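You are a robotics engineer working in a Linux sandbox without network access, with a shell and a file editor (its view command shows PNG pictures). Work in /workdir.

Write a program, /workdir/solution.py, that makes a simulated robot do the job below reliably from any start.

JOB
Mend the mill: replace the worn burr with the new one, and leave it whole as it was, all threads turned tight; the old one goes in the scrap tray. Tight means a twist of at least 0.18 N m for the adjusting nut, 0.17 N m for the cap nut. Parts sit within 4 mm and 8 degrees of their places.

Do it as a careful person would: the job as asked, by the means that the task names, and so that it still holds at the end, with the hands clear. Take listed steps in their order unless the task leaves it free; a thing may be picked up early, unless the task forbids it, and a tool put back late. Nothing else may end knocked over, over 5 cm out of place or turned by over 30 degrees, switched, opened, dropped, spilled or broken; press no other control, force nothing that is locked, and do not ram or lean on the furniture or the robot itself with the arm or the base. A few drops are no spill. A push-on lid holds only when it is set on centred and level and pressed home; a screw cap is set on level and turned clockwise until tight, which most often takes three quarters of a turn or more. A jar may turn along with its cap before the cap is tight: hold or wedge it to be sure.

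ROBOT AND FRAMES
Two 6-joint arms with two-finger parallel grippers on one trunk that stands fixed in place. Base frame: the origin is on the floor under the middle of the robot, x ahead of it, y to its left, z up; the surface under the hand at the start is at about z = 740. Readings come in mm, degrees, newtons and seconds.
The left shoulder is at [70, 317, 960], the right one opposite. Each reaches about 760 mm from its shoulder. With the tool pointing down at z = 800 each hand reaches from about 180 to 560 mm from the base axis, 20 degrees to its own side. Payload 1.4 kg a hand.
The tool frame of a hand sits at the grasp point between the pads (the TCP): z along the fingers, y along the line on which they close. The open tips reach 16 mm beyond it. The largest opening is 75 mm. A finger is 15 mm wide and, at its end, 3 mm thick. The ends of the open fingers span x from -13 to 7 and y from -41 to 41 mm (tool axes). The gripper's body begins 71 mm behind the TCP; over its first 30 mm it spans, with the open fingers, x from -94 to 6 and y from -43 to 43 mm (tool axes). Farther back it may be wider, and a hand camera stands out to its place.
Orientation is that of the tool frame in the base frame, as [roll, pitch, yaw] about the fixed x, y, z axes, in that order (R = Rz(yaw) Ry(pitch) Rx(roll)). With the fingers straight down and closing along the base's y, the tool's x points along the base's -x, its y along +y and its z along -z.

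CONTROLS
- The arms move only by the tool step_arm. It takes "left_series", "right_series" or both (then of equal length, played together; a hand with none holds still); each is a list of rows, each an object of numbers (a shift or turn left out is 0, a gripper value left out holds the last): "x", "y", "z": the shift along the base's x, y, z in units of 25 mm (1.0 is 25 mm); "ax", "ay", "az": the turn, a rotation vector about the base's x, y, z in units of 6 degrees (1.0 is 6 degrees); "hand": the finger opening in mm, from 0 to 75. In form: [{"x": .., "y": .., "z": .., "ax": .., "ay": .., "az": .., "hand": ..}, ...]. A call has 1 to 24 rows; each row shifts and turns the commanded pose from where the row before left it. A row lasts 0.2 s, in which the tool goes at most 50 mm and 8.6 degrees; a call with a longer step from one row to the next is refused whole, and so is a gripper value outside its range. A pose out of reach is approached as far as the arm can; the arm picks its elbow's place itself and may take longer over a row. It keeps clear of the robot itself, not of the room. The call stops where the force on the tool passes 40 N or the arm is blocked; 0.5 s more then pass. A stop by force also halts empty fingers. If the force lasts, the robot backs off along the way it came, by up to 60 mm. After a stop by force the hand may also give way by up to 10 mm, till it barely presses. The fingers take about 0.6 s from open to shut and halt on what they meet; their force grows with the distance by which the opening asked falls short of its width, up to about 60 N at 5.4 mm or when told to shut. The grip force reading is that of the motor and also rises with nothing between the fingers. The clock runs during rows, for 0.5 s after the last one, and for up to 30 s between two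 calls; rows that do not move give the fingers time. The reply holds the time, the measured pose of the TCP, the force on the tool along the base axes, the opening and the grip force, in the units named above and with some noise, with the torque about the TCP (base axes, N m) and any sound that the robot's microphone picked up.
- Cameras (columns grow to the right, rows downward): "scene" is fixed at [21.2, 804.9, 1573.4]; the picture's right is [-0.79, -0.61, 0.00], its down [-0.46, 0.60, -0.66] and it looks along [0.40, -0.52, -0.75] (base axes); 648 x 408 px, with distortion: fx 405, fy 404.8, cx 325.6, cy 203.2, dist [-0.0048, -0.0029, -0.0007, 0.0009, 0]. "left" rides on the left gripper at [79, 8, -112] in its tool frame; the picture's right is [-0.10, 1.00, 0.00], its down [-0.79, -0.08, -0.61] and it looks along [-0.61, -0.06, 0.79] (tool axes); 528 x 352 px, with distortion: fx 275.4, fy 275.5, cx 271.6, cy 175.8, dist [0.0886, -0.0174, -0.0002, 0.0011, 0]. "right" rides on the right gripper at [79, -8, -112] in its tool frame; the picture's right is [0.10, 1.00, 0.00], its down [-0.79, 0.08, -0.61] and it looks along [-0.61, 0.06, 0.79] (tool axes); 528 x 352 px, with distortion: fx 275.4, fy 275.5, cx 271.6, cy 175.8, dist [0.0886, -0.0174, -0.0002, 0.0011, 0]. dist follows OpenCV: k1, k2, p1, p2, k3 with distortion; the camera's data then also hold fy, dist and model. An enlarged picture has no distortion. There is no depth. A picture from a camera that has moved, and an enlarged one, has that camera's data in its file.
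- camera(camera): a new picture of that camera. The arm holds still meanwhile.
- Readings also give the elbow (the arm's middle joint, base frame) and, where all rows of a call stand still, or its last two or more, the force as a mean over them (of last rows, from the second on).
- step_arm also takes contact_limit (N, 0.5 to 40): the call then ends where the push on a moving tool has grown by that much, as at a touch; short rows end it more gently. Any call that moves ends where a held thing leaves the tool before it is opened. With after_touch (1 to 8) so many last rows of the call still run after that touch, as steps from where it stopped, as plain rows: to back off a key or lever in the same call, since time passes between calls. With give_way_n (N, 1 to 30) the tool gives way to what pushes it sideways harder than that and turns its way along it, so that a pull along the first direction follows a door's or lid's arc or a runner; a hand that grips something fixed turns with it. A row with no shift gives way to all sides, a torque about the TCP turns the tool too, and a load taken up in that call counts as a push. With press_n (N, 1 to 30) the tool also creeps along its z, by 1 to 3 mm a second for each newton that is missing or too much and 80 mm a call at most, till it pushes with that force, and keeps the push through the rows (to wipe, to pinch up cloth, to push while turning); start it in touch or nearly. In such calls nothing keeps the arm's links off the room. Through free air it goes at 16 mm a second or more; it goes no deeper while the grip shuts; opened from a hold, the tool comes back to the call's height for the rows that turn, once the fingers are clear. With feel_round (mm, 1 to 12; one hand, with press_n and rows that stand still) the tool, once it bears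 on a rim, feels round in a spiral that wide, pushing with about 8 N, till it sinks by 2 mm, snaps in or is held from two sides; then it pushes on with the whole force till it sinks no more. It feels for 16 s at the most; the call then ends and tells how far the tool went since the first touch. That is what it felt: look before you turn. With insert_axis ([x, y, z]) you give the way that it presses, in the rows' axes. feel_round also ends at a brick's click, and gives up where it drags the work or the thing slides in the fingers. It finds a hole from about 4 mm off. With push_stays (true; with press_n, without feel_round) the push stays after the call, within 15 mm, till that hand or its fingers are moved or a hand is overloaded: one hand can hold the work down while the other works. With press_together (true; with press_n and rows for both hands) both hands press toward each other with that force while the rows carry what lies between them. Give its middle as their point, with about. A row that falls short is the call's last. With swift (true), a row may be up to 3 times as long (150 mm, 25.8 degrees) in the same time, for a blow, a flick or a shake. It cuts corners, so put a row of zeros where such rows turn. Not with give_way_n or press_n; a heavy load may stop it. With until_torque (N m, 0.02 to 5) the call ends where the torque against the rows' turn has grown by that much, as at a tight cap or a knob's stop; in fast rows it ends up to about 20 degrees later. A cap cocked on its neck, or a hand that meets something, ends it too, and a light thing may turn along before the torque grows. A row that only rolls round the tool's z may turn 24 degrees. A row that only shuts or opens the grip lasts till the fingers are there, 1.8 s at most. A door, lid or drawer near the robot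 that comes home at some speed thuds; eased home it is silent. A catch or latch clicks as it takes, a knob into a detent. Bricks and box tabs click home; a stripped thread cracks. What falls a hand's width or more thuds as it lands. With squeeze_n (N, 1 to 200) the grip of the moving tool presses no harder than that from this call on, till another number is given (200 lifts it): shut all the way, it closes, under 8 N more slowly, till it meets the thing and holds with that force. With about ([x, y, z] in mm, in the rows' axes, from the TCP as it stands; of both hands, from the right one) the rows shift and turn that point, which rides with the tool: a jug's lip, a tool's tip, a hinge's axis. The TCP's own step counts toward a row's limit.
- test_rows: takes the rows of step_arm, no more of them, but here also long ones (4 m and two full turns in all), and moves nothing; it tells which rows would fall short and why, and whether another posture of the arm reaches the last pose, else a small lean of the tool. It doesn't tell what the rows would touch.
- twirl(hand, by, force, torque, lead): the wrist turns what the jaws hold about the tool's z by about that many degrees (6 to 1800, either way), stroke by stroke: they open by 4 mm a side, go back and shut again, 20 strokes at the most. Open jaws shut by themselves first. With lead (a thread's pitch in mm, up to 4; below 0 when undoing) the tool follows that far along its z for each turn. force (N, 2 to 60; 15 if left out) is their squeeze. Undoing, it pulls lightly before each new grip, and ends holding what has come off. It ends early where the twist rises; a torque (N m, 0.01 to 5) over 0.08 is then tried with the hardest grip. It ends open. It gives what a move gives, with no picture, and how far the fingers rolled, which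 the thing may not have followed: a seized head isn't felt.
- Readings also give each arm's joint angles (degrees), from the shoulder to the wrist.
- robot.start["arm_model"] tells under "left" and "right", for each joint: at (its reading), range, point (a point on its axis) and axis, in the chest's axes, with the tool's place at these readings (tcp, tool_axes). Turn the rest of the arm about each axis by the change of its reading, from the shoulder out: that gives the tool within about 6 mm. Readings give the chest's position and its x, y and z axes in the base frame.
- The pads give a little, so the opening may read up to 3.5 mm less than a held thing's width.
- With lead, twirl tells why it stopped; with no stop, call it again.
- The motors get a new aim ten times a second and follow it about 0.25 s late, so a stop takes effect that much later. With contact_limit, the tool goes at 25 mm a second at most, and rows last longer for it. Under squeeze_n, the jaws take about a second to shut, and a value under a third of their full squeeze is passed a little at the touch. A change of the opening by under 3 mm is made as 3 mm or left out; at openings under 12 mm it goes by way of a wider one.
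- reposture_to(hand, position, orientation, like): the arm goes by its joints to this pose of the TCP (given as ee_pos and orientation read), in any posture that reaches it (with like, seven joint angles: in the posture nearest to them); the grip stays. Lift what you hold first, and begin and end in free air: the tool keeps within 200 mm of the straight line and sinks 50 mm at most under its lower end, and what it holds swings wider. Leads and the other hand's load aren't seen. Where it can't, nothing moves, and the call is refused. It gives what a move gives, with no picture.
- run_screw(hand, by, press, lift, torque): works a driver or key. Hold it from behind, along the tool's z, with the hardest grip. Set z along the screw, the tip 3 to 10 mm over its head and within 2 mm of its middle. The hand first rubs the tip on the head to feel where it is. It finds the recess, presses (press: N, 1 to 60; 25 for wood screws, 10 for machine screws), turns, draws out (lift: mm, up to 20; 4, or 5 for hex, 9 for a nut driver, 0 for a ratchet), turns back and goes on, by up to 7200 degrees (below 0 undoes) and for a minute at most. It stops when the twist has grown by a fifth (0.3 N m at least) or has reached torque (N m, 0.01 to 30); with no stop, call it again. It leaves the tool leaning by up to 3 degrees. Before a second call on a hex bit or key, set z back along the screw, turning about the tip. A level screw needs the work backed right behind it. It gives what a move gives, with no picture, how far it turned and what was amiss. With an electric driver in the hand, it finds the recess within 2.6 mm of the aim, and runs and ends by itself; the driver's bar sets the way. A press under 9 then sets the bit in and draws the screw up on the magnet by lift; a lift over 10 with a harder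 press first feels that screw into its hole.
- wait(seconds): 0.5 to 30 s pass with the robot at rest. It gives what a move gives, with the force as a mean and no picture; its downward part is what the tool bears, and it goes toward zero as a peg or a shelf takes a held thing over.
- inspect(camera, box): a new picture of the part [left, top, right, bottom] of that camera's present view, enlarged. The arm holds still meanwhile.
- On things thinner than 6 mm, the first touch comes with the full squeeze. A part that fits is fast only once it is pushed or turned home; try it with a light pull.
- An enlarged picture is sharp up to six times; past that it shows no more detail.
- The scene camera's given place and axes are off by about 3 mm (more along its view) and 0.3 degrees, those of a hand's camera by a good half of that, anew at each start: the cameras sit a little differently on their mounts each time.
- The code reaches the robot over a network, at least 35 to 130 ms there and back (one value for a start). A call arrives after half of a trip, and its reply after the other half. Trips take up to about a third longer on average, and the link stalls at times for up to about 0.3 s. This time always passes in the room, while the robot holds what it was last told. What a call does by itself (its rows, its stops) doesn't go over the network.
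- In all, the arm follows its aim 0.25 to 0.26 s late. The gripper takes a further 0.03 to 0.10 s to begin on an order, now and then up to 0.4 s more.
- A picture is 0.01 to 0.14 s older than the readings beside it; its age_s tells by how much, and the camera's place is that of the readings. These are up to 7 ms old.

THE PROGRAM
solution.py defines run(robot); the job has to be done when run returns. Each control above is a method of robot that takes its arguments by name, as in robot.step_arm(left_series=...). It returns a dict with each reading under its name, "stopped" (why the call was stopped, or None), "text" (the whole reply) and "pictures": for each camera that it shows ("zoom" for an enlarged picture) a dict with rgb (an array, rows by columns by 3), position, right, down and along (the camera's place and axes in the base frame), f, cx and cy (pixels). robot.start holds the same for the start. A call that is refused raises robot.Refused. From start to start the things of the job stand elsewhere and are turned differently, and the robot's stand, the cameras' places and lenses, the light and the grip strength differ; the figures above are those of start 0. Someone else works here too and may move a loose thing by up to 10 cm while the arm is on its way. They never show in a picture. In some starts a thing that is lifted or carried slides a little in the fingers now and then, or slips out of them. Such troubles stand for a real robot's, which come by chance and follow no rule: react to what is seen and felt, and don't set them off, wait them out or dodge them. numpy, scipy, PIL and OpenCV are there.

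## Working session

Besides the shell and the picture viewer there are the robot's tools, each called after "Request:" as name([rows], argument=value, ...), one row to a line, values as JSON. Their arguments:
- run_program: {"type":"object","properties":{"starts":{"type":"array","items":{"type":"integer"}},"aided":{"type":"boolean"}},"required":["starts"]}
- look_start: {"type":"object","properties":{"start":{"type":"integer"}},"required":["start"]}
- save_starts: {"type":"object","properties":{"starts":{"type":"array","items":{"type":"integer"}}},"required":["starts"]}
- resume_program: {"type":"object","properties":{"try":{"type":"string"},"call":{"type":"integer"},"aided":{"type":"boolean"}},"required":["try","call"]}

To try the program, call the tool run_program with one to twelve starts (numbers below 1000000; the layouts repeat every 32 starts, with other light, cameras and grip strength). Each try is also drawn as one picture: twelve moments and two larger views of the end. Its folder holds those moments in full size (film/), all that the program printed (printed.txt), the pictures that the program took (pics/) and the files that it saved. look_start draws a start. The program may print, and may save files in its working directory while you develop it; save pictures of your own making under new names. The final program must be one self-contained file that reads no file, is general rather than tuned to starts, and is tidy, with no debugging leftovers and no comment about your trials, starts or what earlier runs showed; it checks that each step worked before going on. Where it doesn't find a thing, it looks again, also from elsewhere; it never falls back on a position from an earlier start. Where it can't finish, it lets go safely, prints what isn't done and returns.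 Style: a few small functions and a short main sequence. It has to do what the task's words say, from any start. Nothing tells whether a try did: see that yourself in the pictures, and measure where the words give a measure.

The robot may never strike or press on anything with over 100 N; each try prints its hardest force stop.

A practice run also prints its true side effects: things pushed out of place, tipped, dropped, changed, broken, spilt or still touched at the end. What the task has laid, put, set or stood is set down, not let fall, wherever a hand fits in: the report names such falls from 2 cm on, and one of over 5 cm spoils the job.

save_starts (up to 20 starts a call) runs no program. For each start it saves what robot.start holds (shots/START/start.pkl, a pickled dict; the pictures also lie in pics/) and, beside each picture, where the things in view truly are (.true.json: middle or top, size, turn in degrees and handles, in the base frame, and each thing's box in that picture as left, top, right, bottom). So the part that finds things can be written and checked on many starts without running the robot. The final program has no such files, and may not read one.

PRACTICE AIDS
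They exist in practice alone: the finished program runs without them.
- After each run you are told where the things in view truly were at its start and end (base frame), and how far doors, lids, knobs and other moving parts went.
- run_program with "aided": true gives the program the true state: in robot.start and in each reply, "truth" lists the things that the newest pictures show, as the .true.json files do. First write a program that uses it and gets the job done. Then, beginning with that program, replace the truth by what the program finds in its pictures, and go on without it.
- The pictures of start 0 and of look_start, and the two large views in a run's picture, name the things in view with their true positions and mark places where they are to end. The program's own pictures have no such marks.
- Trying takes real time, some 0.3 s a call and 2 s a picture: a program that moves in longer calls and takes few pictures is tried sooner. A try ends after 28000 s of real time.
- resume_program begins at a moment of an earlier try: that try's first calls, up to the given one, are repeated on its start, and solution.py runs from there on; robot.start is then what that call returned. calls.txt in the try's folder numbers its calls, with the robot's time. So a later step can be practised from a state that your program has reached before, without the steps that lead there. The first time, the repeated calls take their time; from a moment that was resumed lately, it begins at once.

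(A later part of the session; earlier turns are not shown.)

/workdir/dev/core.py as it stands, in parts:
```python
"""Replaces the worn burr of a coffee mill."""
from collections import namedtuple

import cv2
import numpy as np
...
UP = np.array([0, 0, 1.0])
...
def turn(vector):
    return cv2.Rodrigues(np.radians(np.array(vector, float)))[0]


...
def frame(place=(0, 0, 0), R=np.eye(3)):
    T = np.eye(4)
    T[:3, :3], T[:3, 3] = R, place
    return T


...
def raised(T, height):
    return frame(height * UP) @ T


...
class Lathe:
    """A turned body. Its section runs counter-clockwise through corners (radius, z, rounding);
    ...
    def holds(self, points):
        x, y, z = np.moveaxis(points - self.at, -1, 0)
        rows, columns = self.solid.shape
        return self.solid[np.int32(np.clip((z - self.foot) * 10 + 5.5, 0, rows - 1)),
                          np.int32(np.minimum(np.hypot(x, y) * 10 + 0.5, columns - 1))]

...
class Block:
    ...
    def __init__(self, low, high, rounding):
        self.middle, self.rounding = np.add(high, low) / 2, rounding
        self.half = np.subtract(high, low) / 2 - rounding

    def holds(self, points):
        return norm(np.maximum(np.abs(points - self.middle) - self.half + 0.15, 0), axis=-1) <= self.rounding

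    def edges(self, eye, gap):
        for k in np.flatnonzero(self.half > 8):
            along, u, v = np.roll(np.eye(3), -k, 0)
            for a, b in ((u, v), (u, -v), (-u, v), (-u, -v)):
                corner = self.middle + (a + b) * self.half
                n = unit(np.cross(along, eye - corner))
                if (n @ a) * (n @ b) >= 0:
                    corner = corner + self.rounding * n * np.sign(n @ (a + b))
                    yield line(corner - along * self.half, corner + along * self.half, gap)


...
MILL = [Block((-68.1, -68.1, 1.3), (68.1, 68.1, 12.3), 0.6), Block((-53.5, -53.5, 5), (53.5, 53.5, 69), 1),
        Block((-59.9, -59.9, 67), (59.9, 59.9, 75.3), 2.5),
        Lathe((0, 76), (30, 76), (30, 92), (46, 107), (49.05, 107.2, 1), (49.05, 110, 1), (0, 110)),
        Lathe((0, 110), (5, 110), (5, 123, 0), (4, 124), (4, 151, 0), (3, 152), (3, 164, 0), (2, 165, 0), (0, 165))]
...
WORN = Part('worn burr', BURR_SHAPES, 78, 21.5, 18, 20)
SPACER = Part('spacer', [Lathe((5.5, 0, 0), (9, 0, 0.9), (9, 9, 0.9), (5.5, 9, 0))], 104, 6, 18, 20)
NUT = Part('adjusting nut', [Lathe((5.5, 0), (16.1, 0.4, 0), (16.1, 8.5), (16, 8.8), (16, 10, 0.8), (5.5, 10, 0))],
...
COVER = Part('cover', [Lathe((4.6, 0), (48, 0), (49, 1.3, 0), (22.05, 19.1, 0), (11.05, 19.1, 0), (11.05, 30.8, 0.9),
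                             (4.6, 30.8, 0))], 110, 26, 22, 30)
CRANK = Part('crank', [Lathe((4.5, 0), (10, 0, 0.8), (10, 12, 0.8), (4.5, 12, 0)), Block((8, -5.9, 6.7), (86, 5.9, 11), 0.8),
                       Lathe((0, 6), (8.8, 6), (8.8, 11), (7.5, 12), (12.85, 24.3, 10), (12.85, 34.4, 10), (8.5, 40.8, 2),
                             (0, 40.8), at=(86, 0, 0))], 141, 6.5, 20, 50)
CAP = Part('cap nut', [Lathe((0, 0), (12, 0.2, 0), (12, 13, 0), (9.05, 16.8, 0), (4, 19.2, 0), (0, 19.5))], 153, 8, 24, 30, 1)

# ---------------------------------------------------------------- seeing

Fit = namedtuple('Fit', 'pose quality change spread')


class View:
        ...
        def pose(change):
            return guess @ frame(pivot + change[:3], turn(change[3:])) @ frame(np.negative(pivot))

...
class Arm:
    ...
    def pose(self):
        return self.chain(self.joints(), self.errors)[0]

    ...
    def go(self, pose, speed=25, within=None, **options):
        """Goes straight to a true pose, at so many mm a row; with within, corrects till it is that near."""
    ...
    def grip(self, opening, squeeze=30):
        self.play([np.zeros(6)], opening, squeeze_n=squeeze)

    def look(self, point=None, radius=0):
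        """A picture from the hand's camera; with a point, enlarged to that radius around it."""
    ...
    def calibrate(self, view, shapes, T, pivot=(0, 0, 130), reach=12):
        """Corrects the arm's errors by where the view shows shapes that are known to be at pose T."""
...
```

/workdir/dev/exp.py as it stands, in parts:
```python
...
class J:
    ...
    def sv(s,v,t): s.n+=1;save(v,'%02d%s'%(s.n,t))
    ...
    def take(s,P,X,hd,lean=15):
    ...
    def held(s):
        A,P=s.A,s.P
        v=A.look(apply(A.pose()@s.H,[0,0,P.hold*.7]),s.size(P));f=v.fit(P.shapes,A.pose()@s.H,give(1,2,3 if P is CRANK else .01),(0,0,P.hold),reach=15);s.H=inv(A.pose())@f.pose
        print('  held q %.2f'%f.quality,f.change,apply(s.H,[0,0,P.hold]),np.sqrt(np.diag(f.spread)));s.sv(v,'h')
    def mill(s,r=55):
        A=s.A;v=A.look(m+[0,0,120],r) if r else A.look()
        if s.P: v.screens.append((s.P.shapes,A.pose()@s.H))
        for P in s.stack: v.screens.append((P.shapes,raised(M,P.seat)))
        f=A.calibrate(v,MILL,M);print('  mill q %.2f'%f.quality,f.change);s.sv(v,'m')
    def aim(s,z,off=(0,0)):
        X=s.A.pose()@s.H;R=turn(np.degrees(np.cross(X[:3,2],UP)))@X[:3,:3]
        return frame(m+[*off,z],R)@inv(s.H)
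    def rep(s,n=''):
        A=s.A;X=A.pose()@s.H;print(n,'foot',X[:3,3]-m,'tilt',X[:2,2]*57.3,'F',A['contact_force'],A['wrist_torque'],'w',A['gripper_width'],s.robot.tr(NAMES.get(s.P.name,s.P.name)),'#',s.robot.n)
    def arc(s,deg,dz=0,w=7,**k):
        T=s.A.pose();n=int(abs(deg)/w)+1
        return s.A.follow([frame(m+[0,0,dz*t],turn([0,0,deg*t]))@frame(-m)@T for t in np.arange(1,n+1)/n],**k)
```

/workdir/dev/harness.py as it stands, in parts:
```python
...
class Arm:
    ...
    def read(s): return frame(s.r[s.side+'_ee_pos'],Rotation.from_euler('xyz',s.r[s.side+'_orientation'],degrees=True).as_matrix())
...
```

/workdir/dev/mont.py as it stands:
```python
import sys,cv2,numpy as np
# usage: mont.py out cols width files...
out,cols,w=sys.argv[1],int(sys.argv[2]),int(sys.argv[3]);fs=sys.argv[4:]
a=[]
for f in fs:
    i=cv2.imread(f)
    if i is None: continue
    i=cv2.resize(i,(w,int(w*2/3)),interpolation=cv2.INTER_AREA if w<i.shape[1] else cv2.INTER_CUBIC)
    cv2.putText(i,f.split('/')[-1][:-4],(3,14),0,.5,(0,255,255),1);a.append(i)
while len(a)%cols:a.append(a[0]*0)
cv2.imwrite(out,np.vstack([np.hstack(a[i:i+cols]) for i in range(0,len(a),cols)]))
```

View /tmp/m.png

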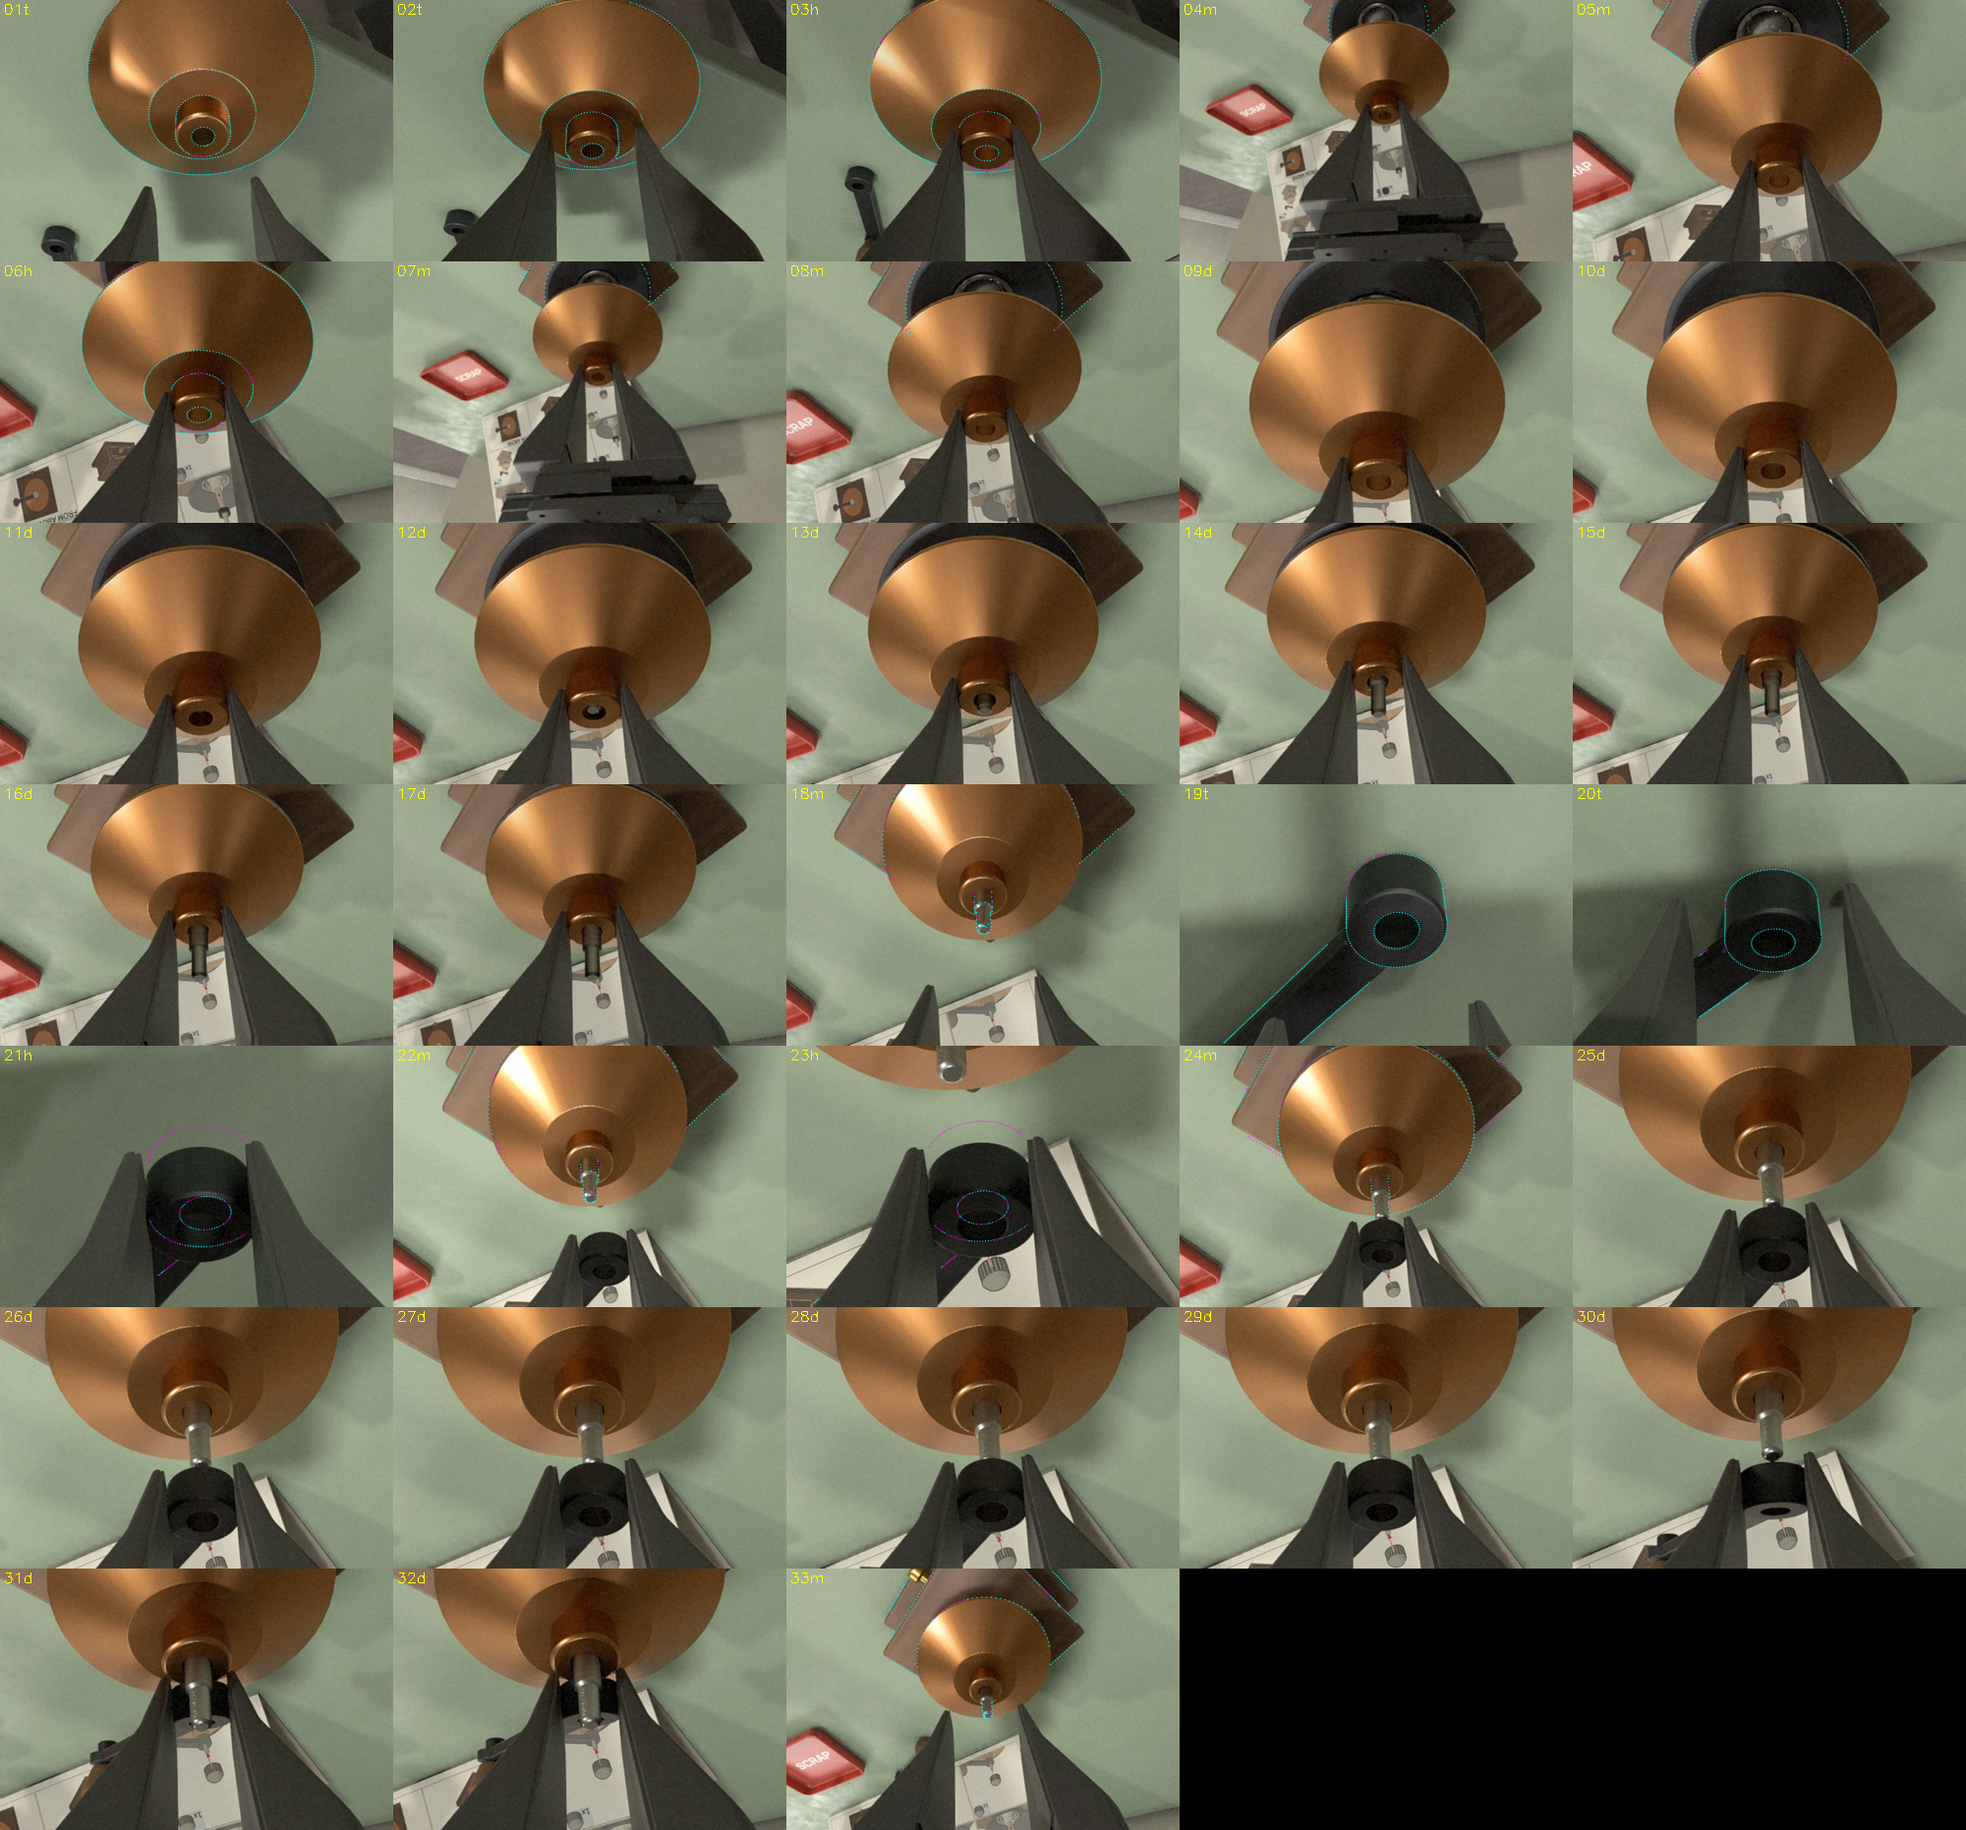

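```bash
cd /workdir; cat > dev/lay.py <<'E'
import sys;sys.path.insert(0,'/workdir/dev')
import json,glob,pickle,numpy as np
def truth(s):
    t={}
    for f in glob.glob(f'/workdir/shots/{s}/pics/*.true.json'):
        for x in json.load(open(f))['things']: t[x['name']]=x
    return t
def start(s): return pickle.load(open(f'/workdir/shots/{s}/start.pkl','rb'))
class Fake:
    def __init__(s,n): s.start=start(n)
if __name__=='__main__':
  for s in range(32):
    t=truth(s);m=t.get('coffee mill')
    o=f'{s:2d} '
    if m:
        c=np.array(m['centre'][:2]);o+=f"mill {c} yaw {m['yaw']:5.0f}"
        for sg in(1,-1):
            d=c-[60,300*sg];h=np.degrees(np.arctan2(d[1],d[0]));o+=f" | r {np.hypot(*d):.0f} h {h:4.0f} rel {(m['yaw']-h+180)%360-180:5.0f}"
    for n in('burr','scrap tray','leaflet'):
        x=t.get(n);o+=f"  {n[:4]} {x and (x['centre'][:2],x['yaw'])}"
    o+=str([ (k,v['centre'][:2]) for k,v in t.items() if k not in('coffee mill','burr','scrap tray','leaflet','scrap','grounds drawer','copper hopper cover','crank handle','cap nut')])
    print(o.replace('.0',''))
E
python3 dev/lay.py
```

```text
 0 mill [532. 335.] yaw  -116 | r 473 h    4 rel  -120 | r 791 h   53 rel  -169  burr ([497, 75], -159)  scra ([540, -60], -90)  leaf None[]
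 1 mill [492. 304.] yaw   -60 | r 432 h    1 rel   -61 | r 743 h   54 rel  -114  burr ([580, 158], -161)  scra ([497, -36], 100)  leaf None[]
 2 mill [497. 345.] yaw   -89 | r 439 h    6 rel   -95 | r 779 h   56 rel  -145  burr ([398, 133], -102)  scra None  leaf None[]
 3 mill [463.  99.] yaw   -86 | r 450 h  -27 rel   -59 | r 567 h   45 rel  -131  burr ([651, 38], 40)  scra ([590, -110], -90)  leaf ([837, 285], -88)[]
 4 mill [496. 192.] yaw   -80 | r 449 h  -14 rel   -66 | r 657 h   48 rel  -128  burr ([515, 19], -91)  scra ([491, -97], -30)  leaf None[]
 5 mill [515. 297.] yaw  -160 | r 455 h   -0 rel  -160 | r 751 h   53 rel   147  burr ([571, 128], -144)  scra ([452, -3], -132)  leaf None[]
 6 mill [413.  55.] yaw  -107 | r 430 h  -35 rel   -72 | r 501 h   45 rel  -152  burr None  scra ([528, -135], -81)  leaf None[]
 7 mill [369.  86.] yaw   -86 | r 376 h  -35 rel   -51 | r 494 h   51 rel  -137  burr ([519, 156], 35)  scra ([489, -146], -90)  leaf ([723, 64], -104)[]
 8 mill [418.  47.] yaw   -84 | r 438 h  -35 rel   -49 | r 499 h   44 rel  -128  burr ([455, -77], -49)  scra ([490, -210], -90)  leaf ([716, 95], -100)[]
 9 mill [340. -66.] yaw  -114 | r 461 h  -53 rel   -61 | r 365 h   40 rel  -154  burr ([454, -131], 11)  scra ([233, -389], -135)  leaf ([667, -253], -127)[]
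10 mill [363. 167.] yaw   -71 | r 331 h  -24 rel   -47 | r 557 h   57 rel  -128  burr ([486, 218], 178)  scra ([361, 1], 2)  leaf ([684, 150], -92)[]
11 mill [410. 240.] yaw   -81 | r 355 h  -10 rel   -71 | r 644 h   57 rel  -138  burr ([259, -79], -16)  scra ([447, -19], -20)  leaf ([657, 169], -88)[]
12 mill [487. 140.] yaw  -169 | r 456 h  -21 rel  -148 | r 613 h   46 rel   145  burr ([620, 86], -86)  scra ([590, -110], -90)  leaf ([838, 229], -77)[]
13 mill [490. 133.] yaw   -91 | r 461 h  -21 rel   -70 | r 610 h   45 rel  -136  burr ([324, -46], -56)  scra ([490, -260], -90)  leaf ([695, -87], -89)[]
14 mill [427. 182.] yaw   -64 | r 386 h  -18 rel   -46 | r 606 h   53 rel  -117  burr ([417, 31], -149)  scra ([524, -142], 93)  leaf ([731, -34], -83)[]
15 mill [349. 124.] yaw   -91 | r 338 h  -31 rel   -60 | r 513 h   56 rel  -147  burr ([525, -97], 147)  scra ([272, -134], 83)  leaf ([703, 73], -88)[]
16 mill [399. 109.] yaw  -148 | r 389 h  -29 rel  -119 | r 531 h   50 rel   162  burr ([221, 36], -25)  scra ([440, -110], -90)  leaf ([694, 295], -96)[]
17 mill [532. 166.] yaw  -106 | r 491 h  -16 rel   -90 | r 663 h   45 rel  -151  burr ([448, -80], 49)  scra ([614, -93], 169)  leaf None[]
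18 mill [359. 217.] yaw  -105 | r 310 h  -16 rel   -89 | r 597 h   60 rel  -165  burr ([524, 118], 64)  scra ([494, 3], 72)  leaf ([687, 137], -91)[]
19 mill [464. 142.] yaw   -62 | r 434 h  -21 rel   -41 | r 599 h   48 rel  -110  burr ([314, 214], 62)  scra ([382, -78], 178)  leaf ([693, 108], -88)[]
20 mill [394. -79.] yaw  -136 | r 505 h  -49 rel   -87 | r 400 h   33 rel  -169  burr ([467, -195], -112)  scra ([262, -303], -63)  leaf ([644, -315], -126)[]
21 mill [420. 212.] yaw   -98 | r 371 h  -14 rel   -84 | r 626 h   55 rel  -153  burr ([489, 54], -160)  scra ([460, -170], -95)  leaf ([693, 112], -80)[]
22 mill [451.  75.] yaw   -52 | r 451 h  -30 rel   -22 | r 542 h   44 rel   -96  burr ([594, -1], -152)  scra ([494, -174], 165)  leaf None[]
23 mill [469. 211.] yaw  -173 | r 419 h  -12 rel  -161 | r 655 h   51 rel   136  burr ([561, 58], 17)  scra ([540, -110], -90)  leaf ([788, 105], -79)[]
24 mill [388.  48.] yaw   -76 | r 414 h  -38 rel   -38 | r 478 h   47 rel  -123  burr ([549, 52], -146)  scra ([460, -141], 94)  leaf None[]
25 mill [477. 211.] yaw   -62 | r 426 h  -12 rel   -50 | r 660 h   51 rel  -113  burr ([521, -64], 53)  scra ([490, -210], -90)  leaf ([780, 110], -88)[]
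26 mill [442. 185.] yaw  -140 | r 399 h  -17 rel  -123 | r 617 h   52 rel   168  burr ([307, 191], 143)  scra ([440, -60], -90)  leaf ([696, 326], -102)[]
27 mill [508. 143.] yaw  -139 | r 475 h  -19 rel  -120 | r 630 h   45 rel   176  burr ([654, 50], -84)  scra ([640, -160], -90)  leaf None[]
28 mill [405. 221.] yaw  -147 | r 354 h  -13 rel  -134 | r 625 h   56 rel   157  burr ([455, 91], -59)  scra ([330, -41], -145)  leaf ([760, 204], -97)[]
29 mill [511. 136.] yaw   -40 | r 480 h  -20 rel   -20 | r 627 h   44 rel   -84  burr ([327, 125], 156)  scra ([490, -160], -90)  leaf ([785, 108], -88)[]
30 mill [462.  80.] yaw   -53 | r 458 h  -29 rel   -24 | r 553 h   43 rel   -96  burr ([393, -59], 60)  scra ([490, -160], -90)  leaf ([761, 136], -82)[]
31 mill [445. 261.] yaw  -131 | r 387 h   -6 rel  -125 | r 680 h   56 rel   173  burr ([312, 143], -61)  scra ([440, -110], -90)  leaf ([687, 210], -83)[]
```

```bash
cd /workdir; python3 - <<'E'
import re
s=open('dev/core.py').read()
s=s.replace("self.middle, self.rounding = np.add(high, low) / 2, rounding","self.at, self.rounding = np.add(high, low) / 2, rounding").replace("points - self.middle","points - self.at").replace("corner = self.middle +","corner = self.at +")
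s=s.replace("from collections import namedtuple\n","from collections import namedtuple\nfrom copy import copy\n")
s=s.replace("""

# ---------------------------------------------------------------- seeing
""","""

def seated(part):
    \"\"\"A part's shapes at its place in the mill.\"\"\"
    shapes = [copy(shape) for shape in part.shapes]
    for shape in shapes:
        shape.at = shape.at + part.seat * UP
    return shapes


# ---------------------------------------------------------------- seeing
""")
s=s.replace("Lathe((5.5, 0, 0), (9, 0, 0.9), (9, 9, 0.9), (5.5, 9, 0))","Lathe((5.5, 0), (9, 0, 0.9), (9, 9, 0.9), (5.5, 9, 1))")
open('dev/core.py','w').write(s)
s=open('dev/exp.py').read()
s=s.replace("""        for P in s.stack: v.screens.append((P.shapes,raised(M,P.seat)))
        f=A.calibrate(v,MILL,M)""","""        v.screens+=getattr(s,'extra',[])
        f=A.calibrate(v,MILL+sum(map(seated,s.stack),[]),M)""")
open('dev/exp.py','w').write(s)
E
sed -n 1515,1521p runs/021_start14/calls.txt
cat > solution.py <<'E'
import sys;sys.path.insert(0,'/workdir/dev')
from exp import *
def run(robot):
    j=J(robot);A=j.A;robot=j.robot
    j.stack=[COVER];j.mill(70)
    j.take(CRANK,frame([412,400,740],turn([0,0,20])),20)
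    X=A.pose()@j.H;yaw=np.degrees(np.arctan2(X[1,0],X[0,0]))
    A.go(frame(m+[0,0,185],turn([0,0,-64-yaw])@X[:3,:3])@inv(j.H));j.rep('over')
    j.mill(70);j.held()
    for z in (170,166,160,154,150,146,141,138):
        A.go(j.aim(z),speed=3,within=.8 if z>165 else None);j.rep(z)
        if z==170:j.mill(70)
        v=A.look(m+[0,0,150],40);j.sv(v,'d');j.rep(z)
    A.grip(CRANK.width+14);A.go(raised(A.pose(),70));j.P=None;j.extra=[(CRANK.shapes,raised(M,141))];j.mill(100)
    print(robot.tr('crank handle'),robot.n)
    j.take(CAP,frame([335,326,740]),5)
    X=A.pose()@j.H
    A.go(frame(m+[0,0,185],turn([0,0,y0+45-5])@X[:3,:3])@inv(j.H));j.rep('over')
    j.mill(70);j.held()
    for z in (170,166,163,160,157,154):
        A.go(j.aim(z),speed=2,within=.8 if z>165 else None);j.rep(z)
        if z==170:j.mill(70)
        v=A.look(m+[0,0,160],30);j.sv(v,'d');j.rep(z)
    for k in range(3):
        j.arc(-30,-.1);v=A.look(m+[0,0,160],30);j.sv(v,'d');j.rep('turn');print(robot.tr('crank handle'))
    A.go(raised(A.pose(),7),speed=2);v=A.look(m+[0,0,160],30);j.sv(v,'d');j.rep('pull')
E
```

```text
1515 1669.1 s inspect
1516 1670.2 s step_arm
1517 1671.5 s step_arm
1518 1671.7 s inspect
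1519 1674.9 s step_arm
1520 1677.0 s step_arm
1521 1678.0 s step_arm
```

Request:
resume_program(try="021_start14", call=1517, aided=true)

```text
start 14: the program ran to its end; ended at 1766 s after 97 calls; force stops 0; side effects: ml top is still touched; picture: runs/022_start14/film.png
truly, at the start (base frame, mm): coffee mill middle [427.0, 182.0, 822.0], turned -64.0 degrees; grounds drawer middle [412.0, 175.0, 772.0], turned -64.0 degrees; burr middle [417.0, 31.0, 753.0], turned -149.0 degrees; copper hopper cover middle [427.0, 182.0, 865.0], turned -64.0 degrees; crank handle middle [446.0, 142.0, 901.0], turned -64.0 degrees; cap nut middle [427.0, 182.0, 903.0], turned -64.0 degrees; scrap top [524.0, -142.0, 744.0], turned 93.0 degrees; scrap tray middle [524.0, -142.0, 751.0], turned 93.0 degrees; leaflet middle [731.0, -34.0, 873.0], turned -83.0 degrees
truly, at the end (base frame, mm): coffee mill middle [427.0, 182.0, 822.0], turned -64.0 degrees; grounds drawer middle [413.0, 175.0, 772.0], turned -64.0 degrees; grinding ring middle [427.0, 182.0, 824.0], turned -64.0 degrees; burr middle [427.0, 182.0, 831.0], turned -128.0 degrees; spacer sleeve middle [426.0, 182.0, 848.0], turned -8.0 degrees; copper hopper cover middle [427.0, 182.0, 865.0], turned -64.0 degrees; crank handle middle [448.0, 140.0, 896.0], turned -64.0 degrees; adjusting nut middle [427.0, 182.0, 858.0], turned -70.0 degrees; cap nut middle [427.0, 182.0, 908.0], turned -125.0 degrees; worn burr middle [304.0, 257.0, 753.0], turned -46.0 degrees; scrap top [524.0, -142.0, 744.0], turned 93.0 degrees; scrap tray middle [524.0, -142.0, 751.0], turned 93.0 degrees; leaflet middle [731.0, -34.0, 873.0], turned -83.0 degrees
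0, 1, [910.0, 930.0]) # 75
  mill q 0.83 [-0.56  0.43  0.36  0.05  0.12  0.09]
170 foot [ -0.38  -0.98 170.21] tilt [-0.32  0.25] F [ 2.3 -1.   0.2] [0.03 0.01 0.02] w 23.0 ([427.0, 181.0, 920.0], -34.0, 1, [910.0, 930.0]) # 77
166 foot [ -0.43   0.16 165.7 ] tilt [ 0.09 -0.04] F [-2.8  0.9 -1.1] [ 0.   -0.06  0.03] w 23.0 ([426.0, 181.0, 916.0], -35.0, 1, [906.0, 926.0]) # 80
166 foot [ -0.6    0.21 165.45] tilt [ 0.06 -0.09] F [-2.8  0.9 -1.1] [ 0.   -0.06  0.03] w 23.0 ([426.0, 181.0, 916.0], -35.0, 1, [906.0, 926.0]) # 81
163 foot [ -0.33   0.46 165.6 ] tilt [ 0.09 -0.04] F [ 0.4 -1.   0.7] [-0.02  0.07  0.01] w 23.0 ([426.0, 181.0, 916.0], -35.0, 1, [906.0, 926.0]) # 82
163 foot [ -0.69   0.32 165.53] tilt [ 0.06 -0.06] F [ 0.4 -1.   0.7] [-0.02  0.07  0.01] w 23.0 ([426.0, 181.0, 916.0], -35.0, 1, [906.0, 926.0]) # 83
160 foot [  0.28   0.4  162.7 ] tilt [-0.   -0.08] F [-1.3 -0.4  2.7] [-0.02 -0.01  0.01] w 23.0 ([427.0, 181.0, 913.0], -34.0, 1, [903.0, 923.0]) # 84
160 foot [  0.13   0.35 162.68] tilt [ 0.04 -0.07] F [-1.3 -0.4  2.7] [-0.02 -0.01  0.01] w 23.0 ([427.0, 181.0, 913.0], -34.0, 1, [903.0, 923.0]) # 85
157 foot [ -0.06   0.64 158.31] tilt [ 0.26 -0.16] F [-0.1 -1.1  3.9] [0.03 0.05 0.04] w 23.0 ([427.0, 182.0, 909.0], -35.0, 0, [899.0, 918.0]) # 86
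157 foot [ -0.05   0.69 158.3 ] tilt [ 0.24 -0.17] F [-0.1 -1.1  3.9] [0.03 0.05 0.04] w 23.0 ([427.0, 182.0, 909.0], -35.0, 0, [899.0, 918.0]) # 87
154 foot [  0.21   0.62 157.91] tilt [-0.57  0.17] F [ 0.2 -0.2  6.2] [0.09 0.03 0.06] w 23.0 ([427.0, 182.0, 909.0], -35.0, 0, [899.0, 918.0]) # 88
154 foot [ -0.12   0.66 157.95] tilt [-0.6   0.15] F [ 0.2 -0.2  6.2] [0.09 0.03 0.06] w 23.0 ([427.0, 182.0, 909.0], -35.0, 0, [899.0, 918.0]) # 89
turn foot [  0.22  -0.02 158.03] tilt [-0.5   0.44] F [ 0.  -1.   4.9] [0.06 0.06 0.12] w 23.0 ([427.0, 182.0, 909.0], -65.0, 0, [899.0, 918.0]) # 91
([448.0, 140.0, 896.0], -64.0, 10, [866.0, 925.0])
turn foot [  0.3   -0.87 157.78] tilt [-0.37  0.55] F [ 2.  -1.2  3.9] [ 0.04 -0.01  0.01] w 23.0 ([427.0, 182.0, 909.0], -94.0, 0, [899.0, 918.0]) # 93
([448.0, 140.0, 896.0], -64.0, 10, [866.0, 925.0])
turn foot [ -0.76  -1.83 157.43] tilt [-0.34  0.6 ] F [-6.6  0.3  2.2] [-0.07 -0.05  0.08] w 23.0 ([427.0, 182.0, 908.0], -124.0, 0, [899.0, 918.0]) # 95
([448.0, 140.0, 896.0], -64.0, 10, [866.0, 925.0])
pull foot [ -0.64  -1.46 157.8 ] tilt [-0.16  0.51] F [-5.9  1.5 -0.2] [ 0.02 -0.09  0.07] w 23.0 ([427.0, 182.0, 908.0], -125.0, 0, [899.0, 918.0]) # 97
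```

```bash
cd /workdir; cat runs/022_start14/printed.txt | cut -c1-220; tail -2 runs/022_start14/calls.txt;  python3 dev/mont.py /tmp/m.png 6 330 runs/022_start14/[0-9]*.png
```

```text
  mill q 0.83 [ 0.83 -0.57  0.71  0.23 -0.15 -0.22]
crank q 0.89 [407.97 400.79 737.3 ] [ 0.14 -0.15 57.3 ] ([454.0, 415.0, 760.0], 20.0, 0, [740.0, 781.0])
crank q 0.93 [408.46 399.68 736.83] [ 0.45 -0.04 57.3 ] ([454.0, 415.0, 760.0], 20.0, 0, [740.0, 781.0])
miss [-0.48  0.27 -0.33 -0.37 -0.22  0.06]
gripped #20 [403.97 398.03 755.01] F [1.2 1.3 2.4] [-0.03 -0.04 -0.01] w 18.4 45.0
held [-1.66 -0.11 12.53]
  held q 0.96 [-1.57  0.21  0.59  0.01 -1.02 -0.73] [-0.3   0.1  11.55] [0.21 0.04 0.19 0.53 0.44 0.1 ]
over foot [  3.41   0.95 191.6 ] tilt [ 1.01 -2.62] F [-7.8  2.8 -3.6] [0.11 0.   0.04] w 18.4 ([451.0, 143.0, 951.0], -64.0, 4, [927.0, 975.0]) # 24
  mill q 0.83 [ 0.61 -1.04 -0.55 -0.24 -0.08 -0.13]
  held q 0.94 [-0.25 -0.02  0.22 -0.13 -0.06  0.07] [-0.12  0.08 11.28] [0.19 0.04 0.18 0.47 0.34 0.1 ]
170 foot [ -0.01  -0.07 170.11] tilt [-0.23 -0.1 ] F [ 1.8  0.4 -0.6] [ 0.04  0.08 -0.01] w 18.4 ([447.0, 141.0, 930.0], -64.0, 1, [909.0, 952.0]) # 29
  mill q 0.80 [-0.66  0.38  0.08 -0.09 -0.02  0.22]
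170 foot [  0.17  -1.17 169.97] tilt [-0.42 -0.06] F [ 1.8  0.4 -0.6] [ 0.04  0.08 -0.01] w 18.4 ([447.0, 141.0, 930.0], -64.0, 1, [909.0, 952.0]) # 31
166 foot [  0.12   0.49 165.45] tilt [ 0.18 -0.03] F [-2.7 -0.3 -1.6] [ 0.05  0.01 -0.04] w 18.4 ([447.0, 142.0, 926.0], -64.0, 1, [905.0, 947.0]) # 37
166 foot [  0.3   -0.03 165.75] tilt [0.03 0.03] F [-2.7 -0.3 -1.6] [ 0.05  0.01 -0.04] w 18.4 ([447.0, 142.0, 926.0], -64.0, 1, [905.0, 947.0]) # 38
160 foot [  0.38   0.48 161.37] tilt [0.12 0.07] F [-1.3  1.2  0. ] [ 0.11 -0.01 -0.02] w 18.4 ([447.0, 142.0, 922.0], -64.0, 1, [901.0, 943.0]) # 39
160 foot [  0.4    0.02 161.24] tilt [-0.02  0.14] F [-1.3  1.2  0. ] [ 0.11 -0.01 -0.02] w 18.4 ([447.0, 142.0, 922.0], -64.0, 1, [901.0, 943.0]) # 40
154 foot [  0.79  -0.39 155.97] tilt [-0.14  0.16] F [ 1.3 -0.6  0.7] [ 0.08  0.04 -0.01] w 18.4 ([448.0, 142.0, 917.0], -64.0, 1, [896.0, 938.0]) # 41
154 foot [  0.71  -0.53 156.08] tilt [-0.31  0.21] F [ 1.3 -0.6  0.7] [ 0.08  0.04 -0.01] w 18.4 ([448.0, 142.0, 917.0], -64.0, 1, [896.0, 938.0]) # 42
150 foot [  0.04   0.18 149.76] tilt [ 0.08 -0.06] F [-0.1 -0.2  0.1] [ 0.06  0.03 -0.05] w 18.4 ([447.0, 142.0, 910.0], -64.0, 1, [889.0, 932.0]) # 43
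150 foot [  0.18  -0.35 150.05] tilt [-0.08 -0.01] F [-0.1 -0.2  0.1] [ 0.06  0.03 -0.05] w 18.4 ([447.0, 142.0, 910.0], -64.0, 1, [889.0, 932.0]) # 44
146 foot [ -0.86  -0.05 145.62] tilt [0.26 0.02] F [ 1.9 -0.9  0.8] [0.09 0.08 0.03] w 18.4 ([447.0, 142.0, 906.0], -64.0, 1, [885.0, 928.0]) # 45
146 foot [ -0.6   -0.37 145.79] tilt [0.11 0.01] F [ 1.9 -0.9  0.8] [0.09 0.08 0.03] w 18.4 ([447.0, 142.0, 906.0], -64.0, 1, [885.0, 928.0]) # 46
141 foot [ -0.64   0.09 140.94] tilt [ 0.4  -0.03] F [-0.2 -0.6  0.8] [ 0.03  0.1  -0.03] w 18.4 ([447.0, 142.0, 901.0], -64.0, 1, [880.0, 923.0]) # 47
141 foot [ -0.26  -0.23 141.13] tilt [ 0.26 -0.03] F [-0.2 -0.6  0.8] [ 0.03  0.1  -0.03] w 18.4 ([447.0, 142.0, 901.0], -64.0, 1, [880.0, 923.0]) # 48
138 foot [ -0.23   0.7  140.22] tilt [ 0.3  -0.07] F [ 3.1 -1.8  4.2] [-0.01  0.04  0.  ] w 18.4 ([447.0, 142.0, 901.0], -64.0, 1, [879.0, 922.0]) # 49
138 foot [ -0.09   0.36 140.44] tilt [ 0.18 -0.  ] F [ 3.1 -1.8  4.2] [-0.01  0.04  0.  ] w 18.4 ([447.0, 142.0, 901.0], -64.0, 1, [879.0, 922.0]) # 50
  mill q 0.87 [-0.33  0.61 -0.07  0.06  0.   -0.  ]
([448.0, 140.0, 895.0], -64.0, 10, [866.0, 925.0]) 53
cap nut q 0.77 [331.4  326.18 739.32] [ 0.49 -0.26 57.3 ] ([335.0, 326.0, 750.0], -56.0, 0, [740.0, 759.0])
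cap nut q 0.88 [331.2  325.44 739.5 ] [ 0.68 -0.38 57.29] ([335.0, 326.0, 750.0], -56.0, 0, [740.0, 759.0])
miss [ 0.06 -0.03 -0.19  0.22 -0.04  0.05]
gripped #65 [328.15 325.   760.3 ] F [ 0.3 -0.1 -0.2] [ 0.01 -0.05  0.01] w 23.0 26.1
held [ 0.3   0.15 13.18]
  held q 0.73 [-0.15 -0.1  -0.25  0.01  0.71  0.  ] [ 0.51  0.07 13.38] [0.2  0.04 0.18 0.23 0.25 0.01]
over foot [  1.93   0.8  186.36] tilt [1.28 0.35] F [-5.2  3.2 -3.3] [-0.05 -0.01 -0.06] w 23.0 ([428.0, 182.0, 937.0], -34.0, 1, [927.0, 947.0]) # 69
  mill q 0.86 [ 0.11  1.29 -0.25  0.13  0.29  0.08]
  held q 0.88 [-0.03  0.01  0.07  0.05 -0.31  0.  ] [ 0.52  0.09 13.3 ] [0.16 0.03 0.13 0.2  0.19 0.01]
170 foot [ -0.02  -0.43 170.65] tilt [-0.28  0.17] F [ 2.3 -1.   0.2] [0.03 0.01 0.02] w 23.0 ([427.0, 181.0, 920.0], -34.0, 1, [910.0, 930.0]) # 75
  mill q 0.83 [-0.56  0.43  0.36  0.05  0.12  0.09]
170 foot [ -0.38  -0.98 170.21] tilt [-0.32  0.25] F [ 2.3 -1.   0.2] [0.03 0.01 0.02] w 23.0 ([427.0, 181.0, 920.0], -34.0, 1, [910.0, 930.0]) # 77
166 foot [ -0.43   0.16 165.7 ] tilt [ 0.09 -0.04] F [-2.8  0.9 -1.1] [ 0.   -0.06  0.03] w 23.0 ([426.0, 181.0, 916.0], -35.0, 1, [906.0, 926.0]) # 80
166 foot [ -0.6    0.21 165.45] tilt [ 0.06 -0.09] F [-2.8  0.9 -1.1] [ 0.   -0.06  0.03] w 23.0 ([426.0, 181.0, 916.0], -35.0, 1, [906.0, 926.0]) # 81
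163 foot [ -0.33   0.46 165.6 ] tilt [ 0.09 -0.04] F [ 0.4 -1.   0.7] [-0.02  0.07  0.01] w 23.0 ([426.0, 181.0, 916.0], -35.0, 1, [906.0, 926.0]) # 82
163 foot [ -0.69   0.32 165.53] tilt [ 0.06 -0.06] F [ 0.4 -1.   0.7] [-0.02  0.07  0.01] w 23.0 ([426.0, 181.0, 916.0], -35.0, 1, [906.0, 926.0]) # 83
160 foot [  0.28   0.4  162.7 ] tilt [-0.   -0.08] F [-1.3 -0.4  2.7] [-0.02 -0.01  0.01] w 23.0 ([427.0, 181.0, 913.0], -34.0, 1, [903.0, 923.0]) # 84
160 foot [  0.13   0.35 162.68] tilt [ 0.04 -0.07] F [-1.3 -0.4  2.7] [-0.02 -0.01  0.01] w 23.0 ([427.0, 181.0, 913.0], -34.0, 1, [903.0, 923.0]) # 85
157 foot [ -0.06   0.64 158.31] tilt [ 0.26 -0.16] F [-0.1 -1.1  3.9] [0.03 0.05 0.04] w 23.0 ([427.0, 182.0, 909.0], -35.0, 0, [899.0, 918.0]) # 86
157 foot [ -0.05   0.69 158.3 ] tilt [ 0.24 -0.17] F [-0.1 -1.1  3.9] [0.03 0.05 0.04] w 23.0 ([427.0, 182.0, 909.0], -35.0, 0, [899.0, 918.0]) # 87
154 foot [  0.21   0.62 157.91] tilt [-0.57  0.17] F [ 0.2 -0.2  6.2] [0.09 0.03 0.06] w 23.0 ([427.0, 182.0, 909.0], -35.0, 0, [899.0, 918.0]) # 88
154 foot [ -0.12   0.66 157.95] tilt [-0.6   0.15] F [ 0.2 -0.2  6.2] [0.09 0.03 0.06] w 23.0 ([427.0, 182.0, 909.0], -35.0, 0, [899.0, 918.0]) # 89
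turn foot [  0.22  -0.02 158.03] tilt [-0.5   0.44] F [ 0.  -1.   4.9] [0.06 0.06 0.12] w 23.0 ([427.0, 182.0, 909.0], -65.0, 0, [899.0, 918.0]) # 91
([448.0, 140.0, 896.0], -64.0, 10, [866.0, 925.0])
turn foot [  0.3   -0.87 157.78] tilt [-0.37  0.55] F [ 2.  -1.2  3.9] [ 0.04 -0.01  0.01] w 23.0 ([427.0, 182.0, 909.0], -94.0, 0, [899.0, 918.0]) # 93
([448.0, 140.0, 896.0], -64.0, 10, [866.0, 925.0])
turn foot [ -0.76  -1.83 157.43] tilt [-0.34  0.6 ] F [-6.6  0.3  2.2] [-0.07 -0.05  0.08] w 23.0 ([427.0, 182.0, 908.0], -124.0, 0, [899.0, 918.0]) # 95
([448.0, 140.0, 896.0], -64.0, 10, [866.0, 925.0])
pull foot [ -0.64  -1.46 157.8 ] tilt [-0.16  0.51] F [-5.9  1.5 -0.2] [ 0.02 -0.09  0.07] w 23.0 ([427.0, 182.0, 908.0], -125.0, 0, [899.0, 918.0]) # 97
1613 1766.0 s step_arm
1614 1766.1 s inspect
```

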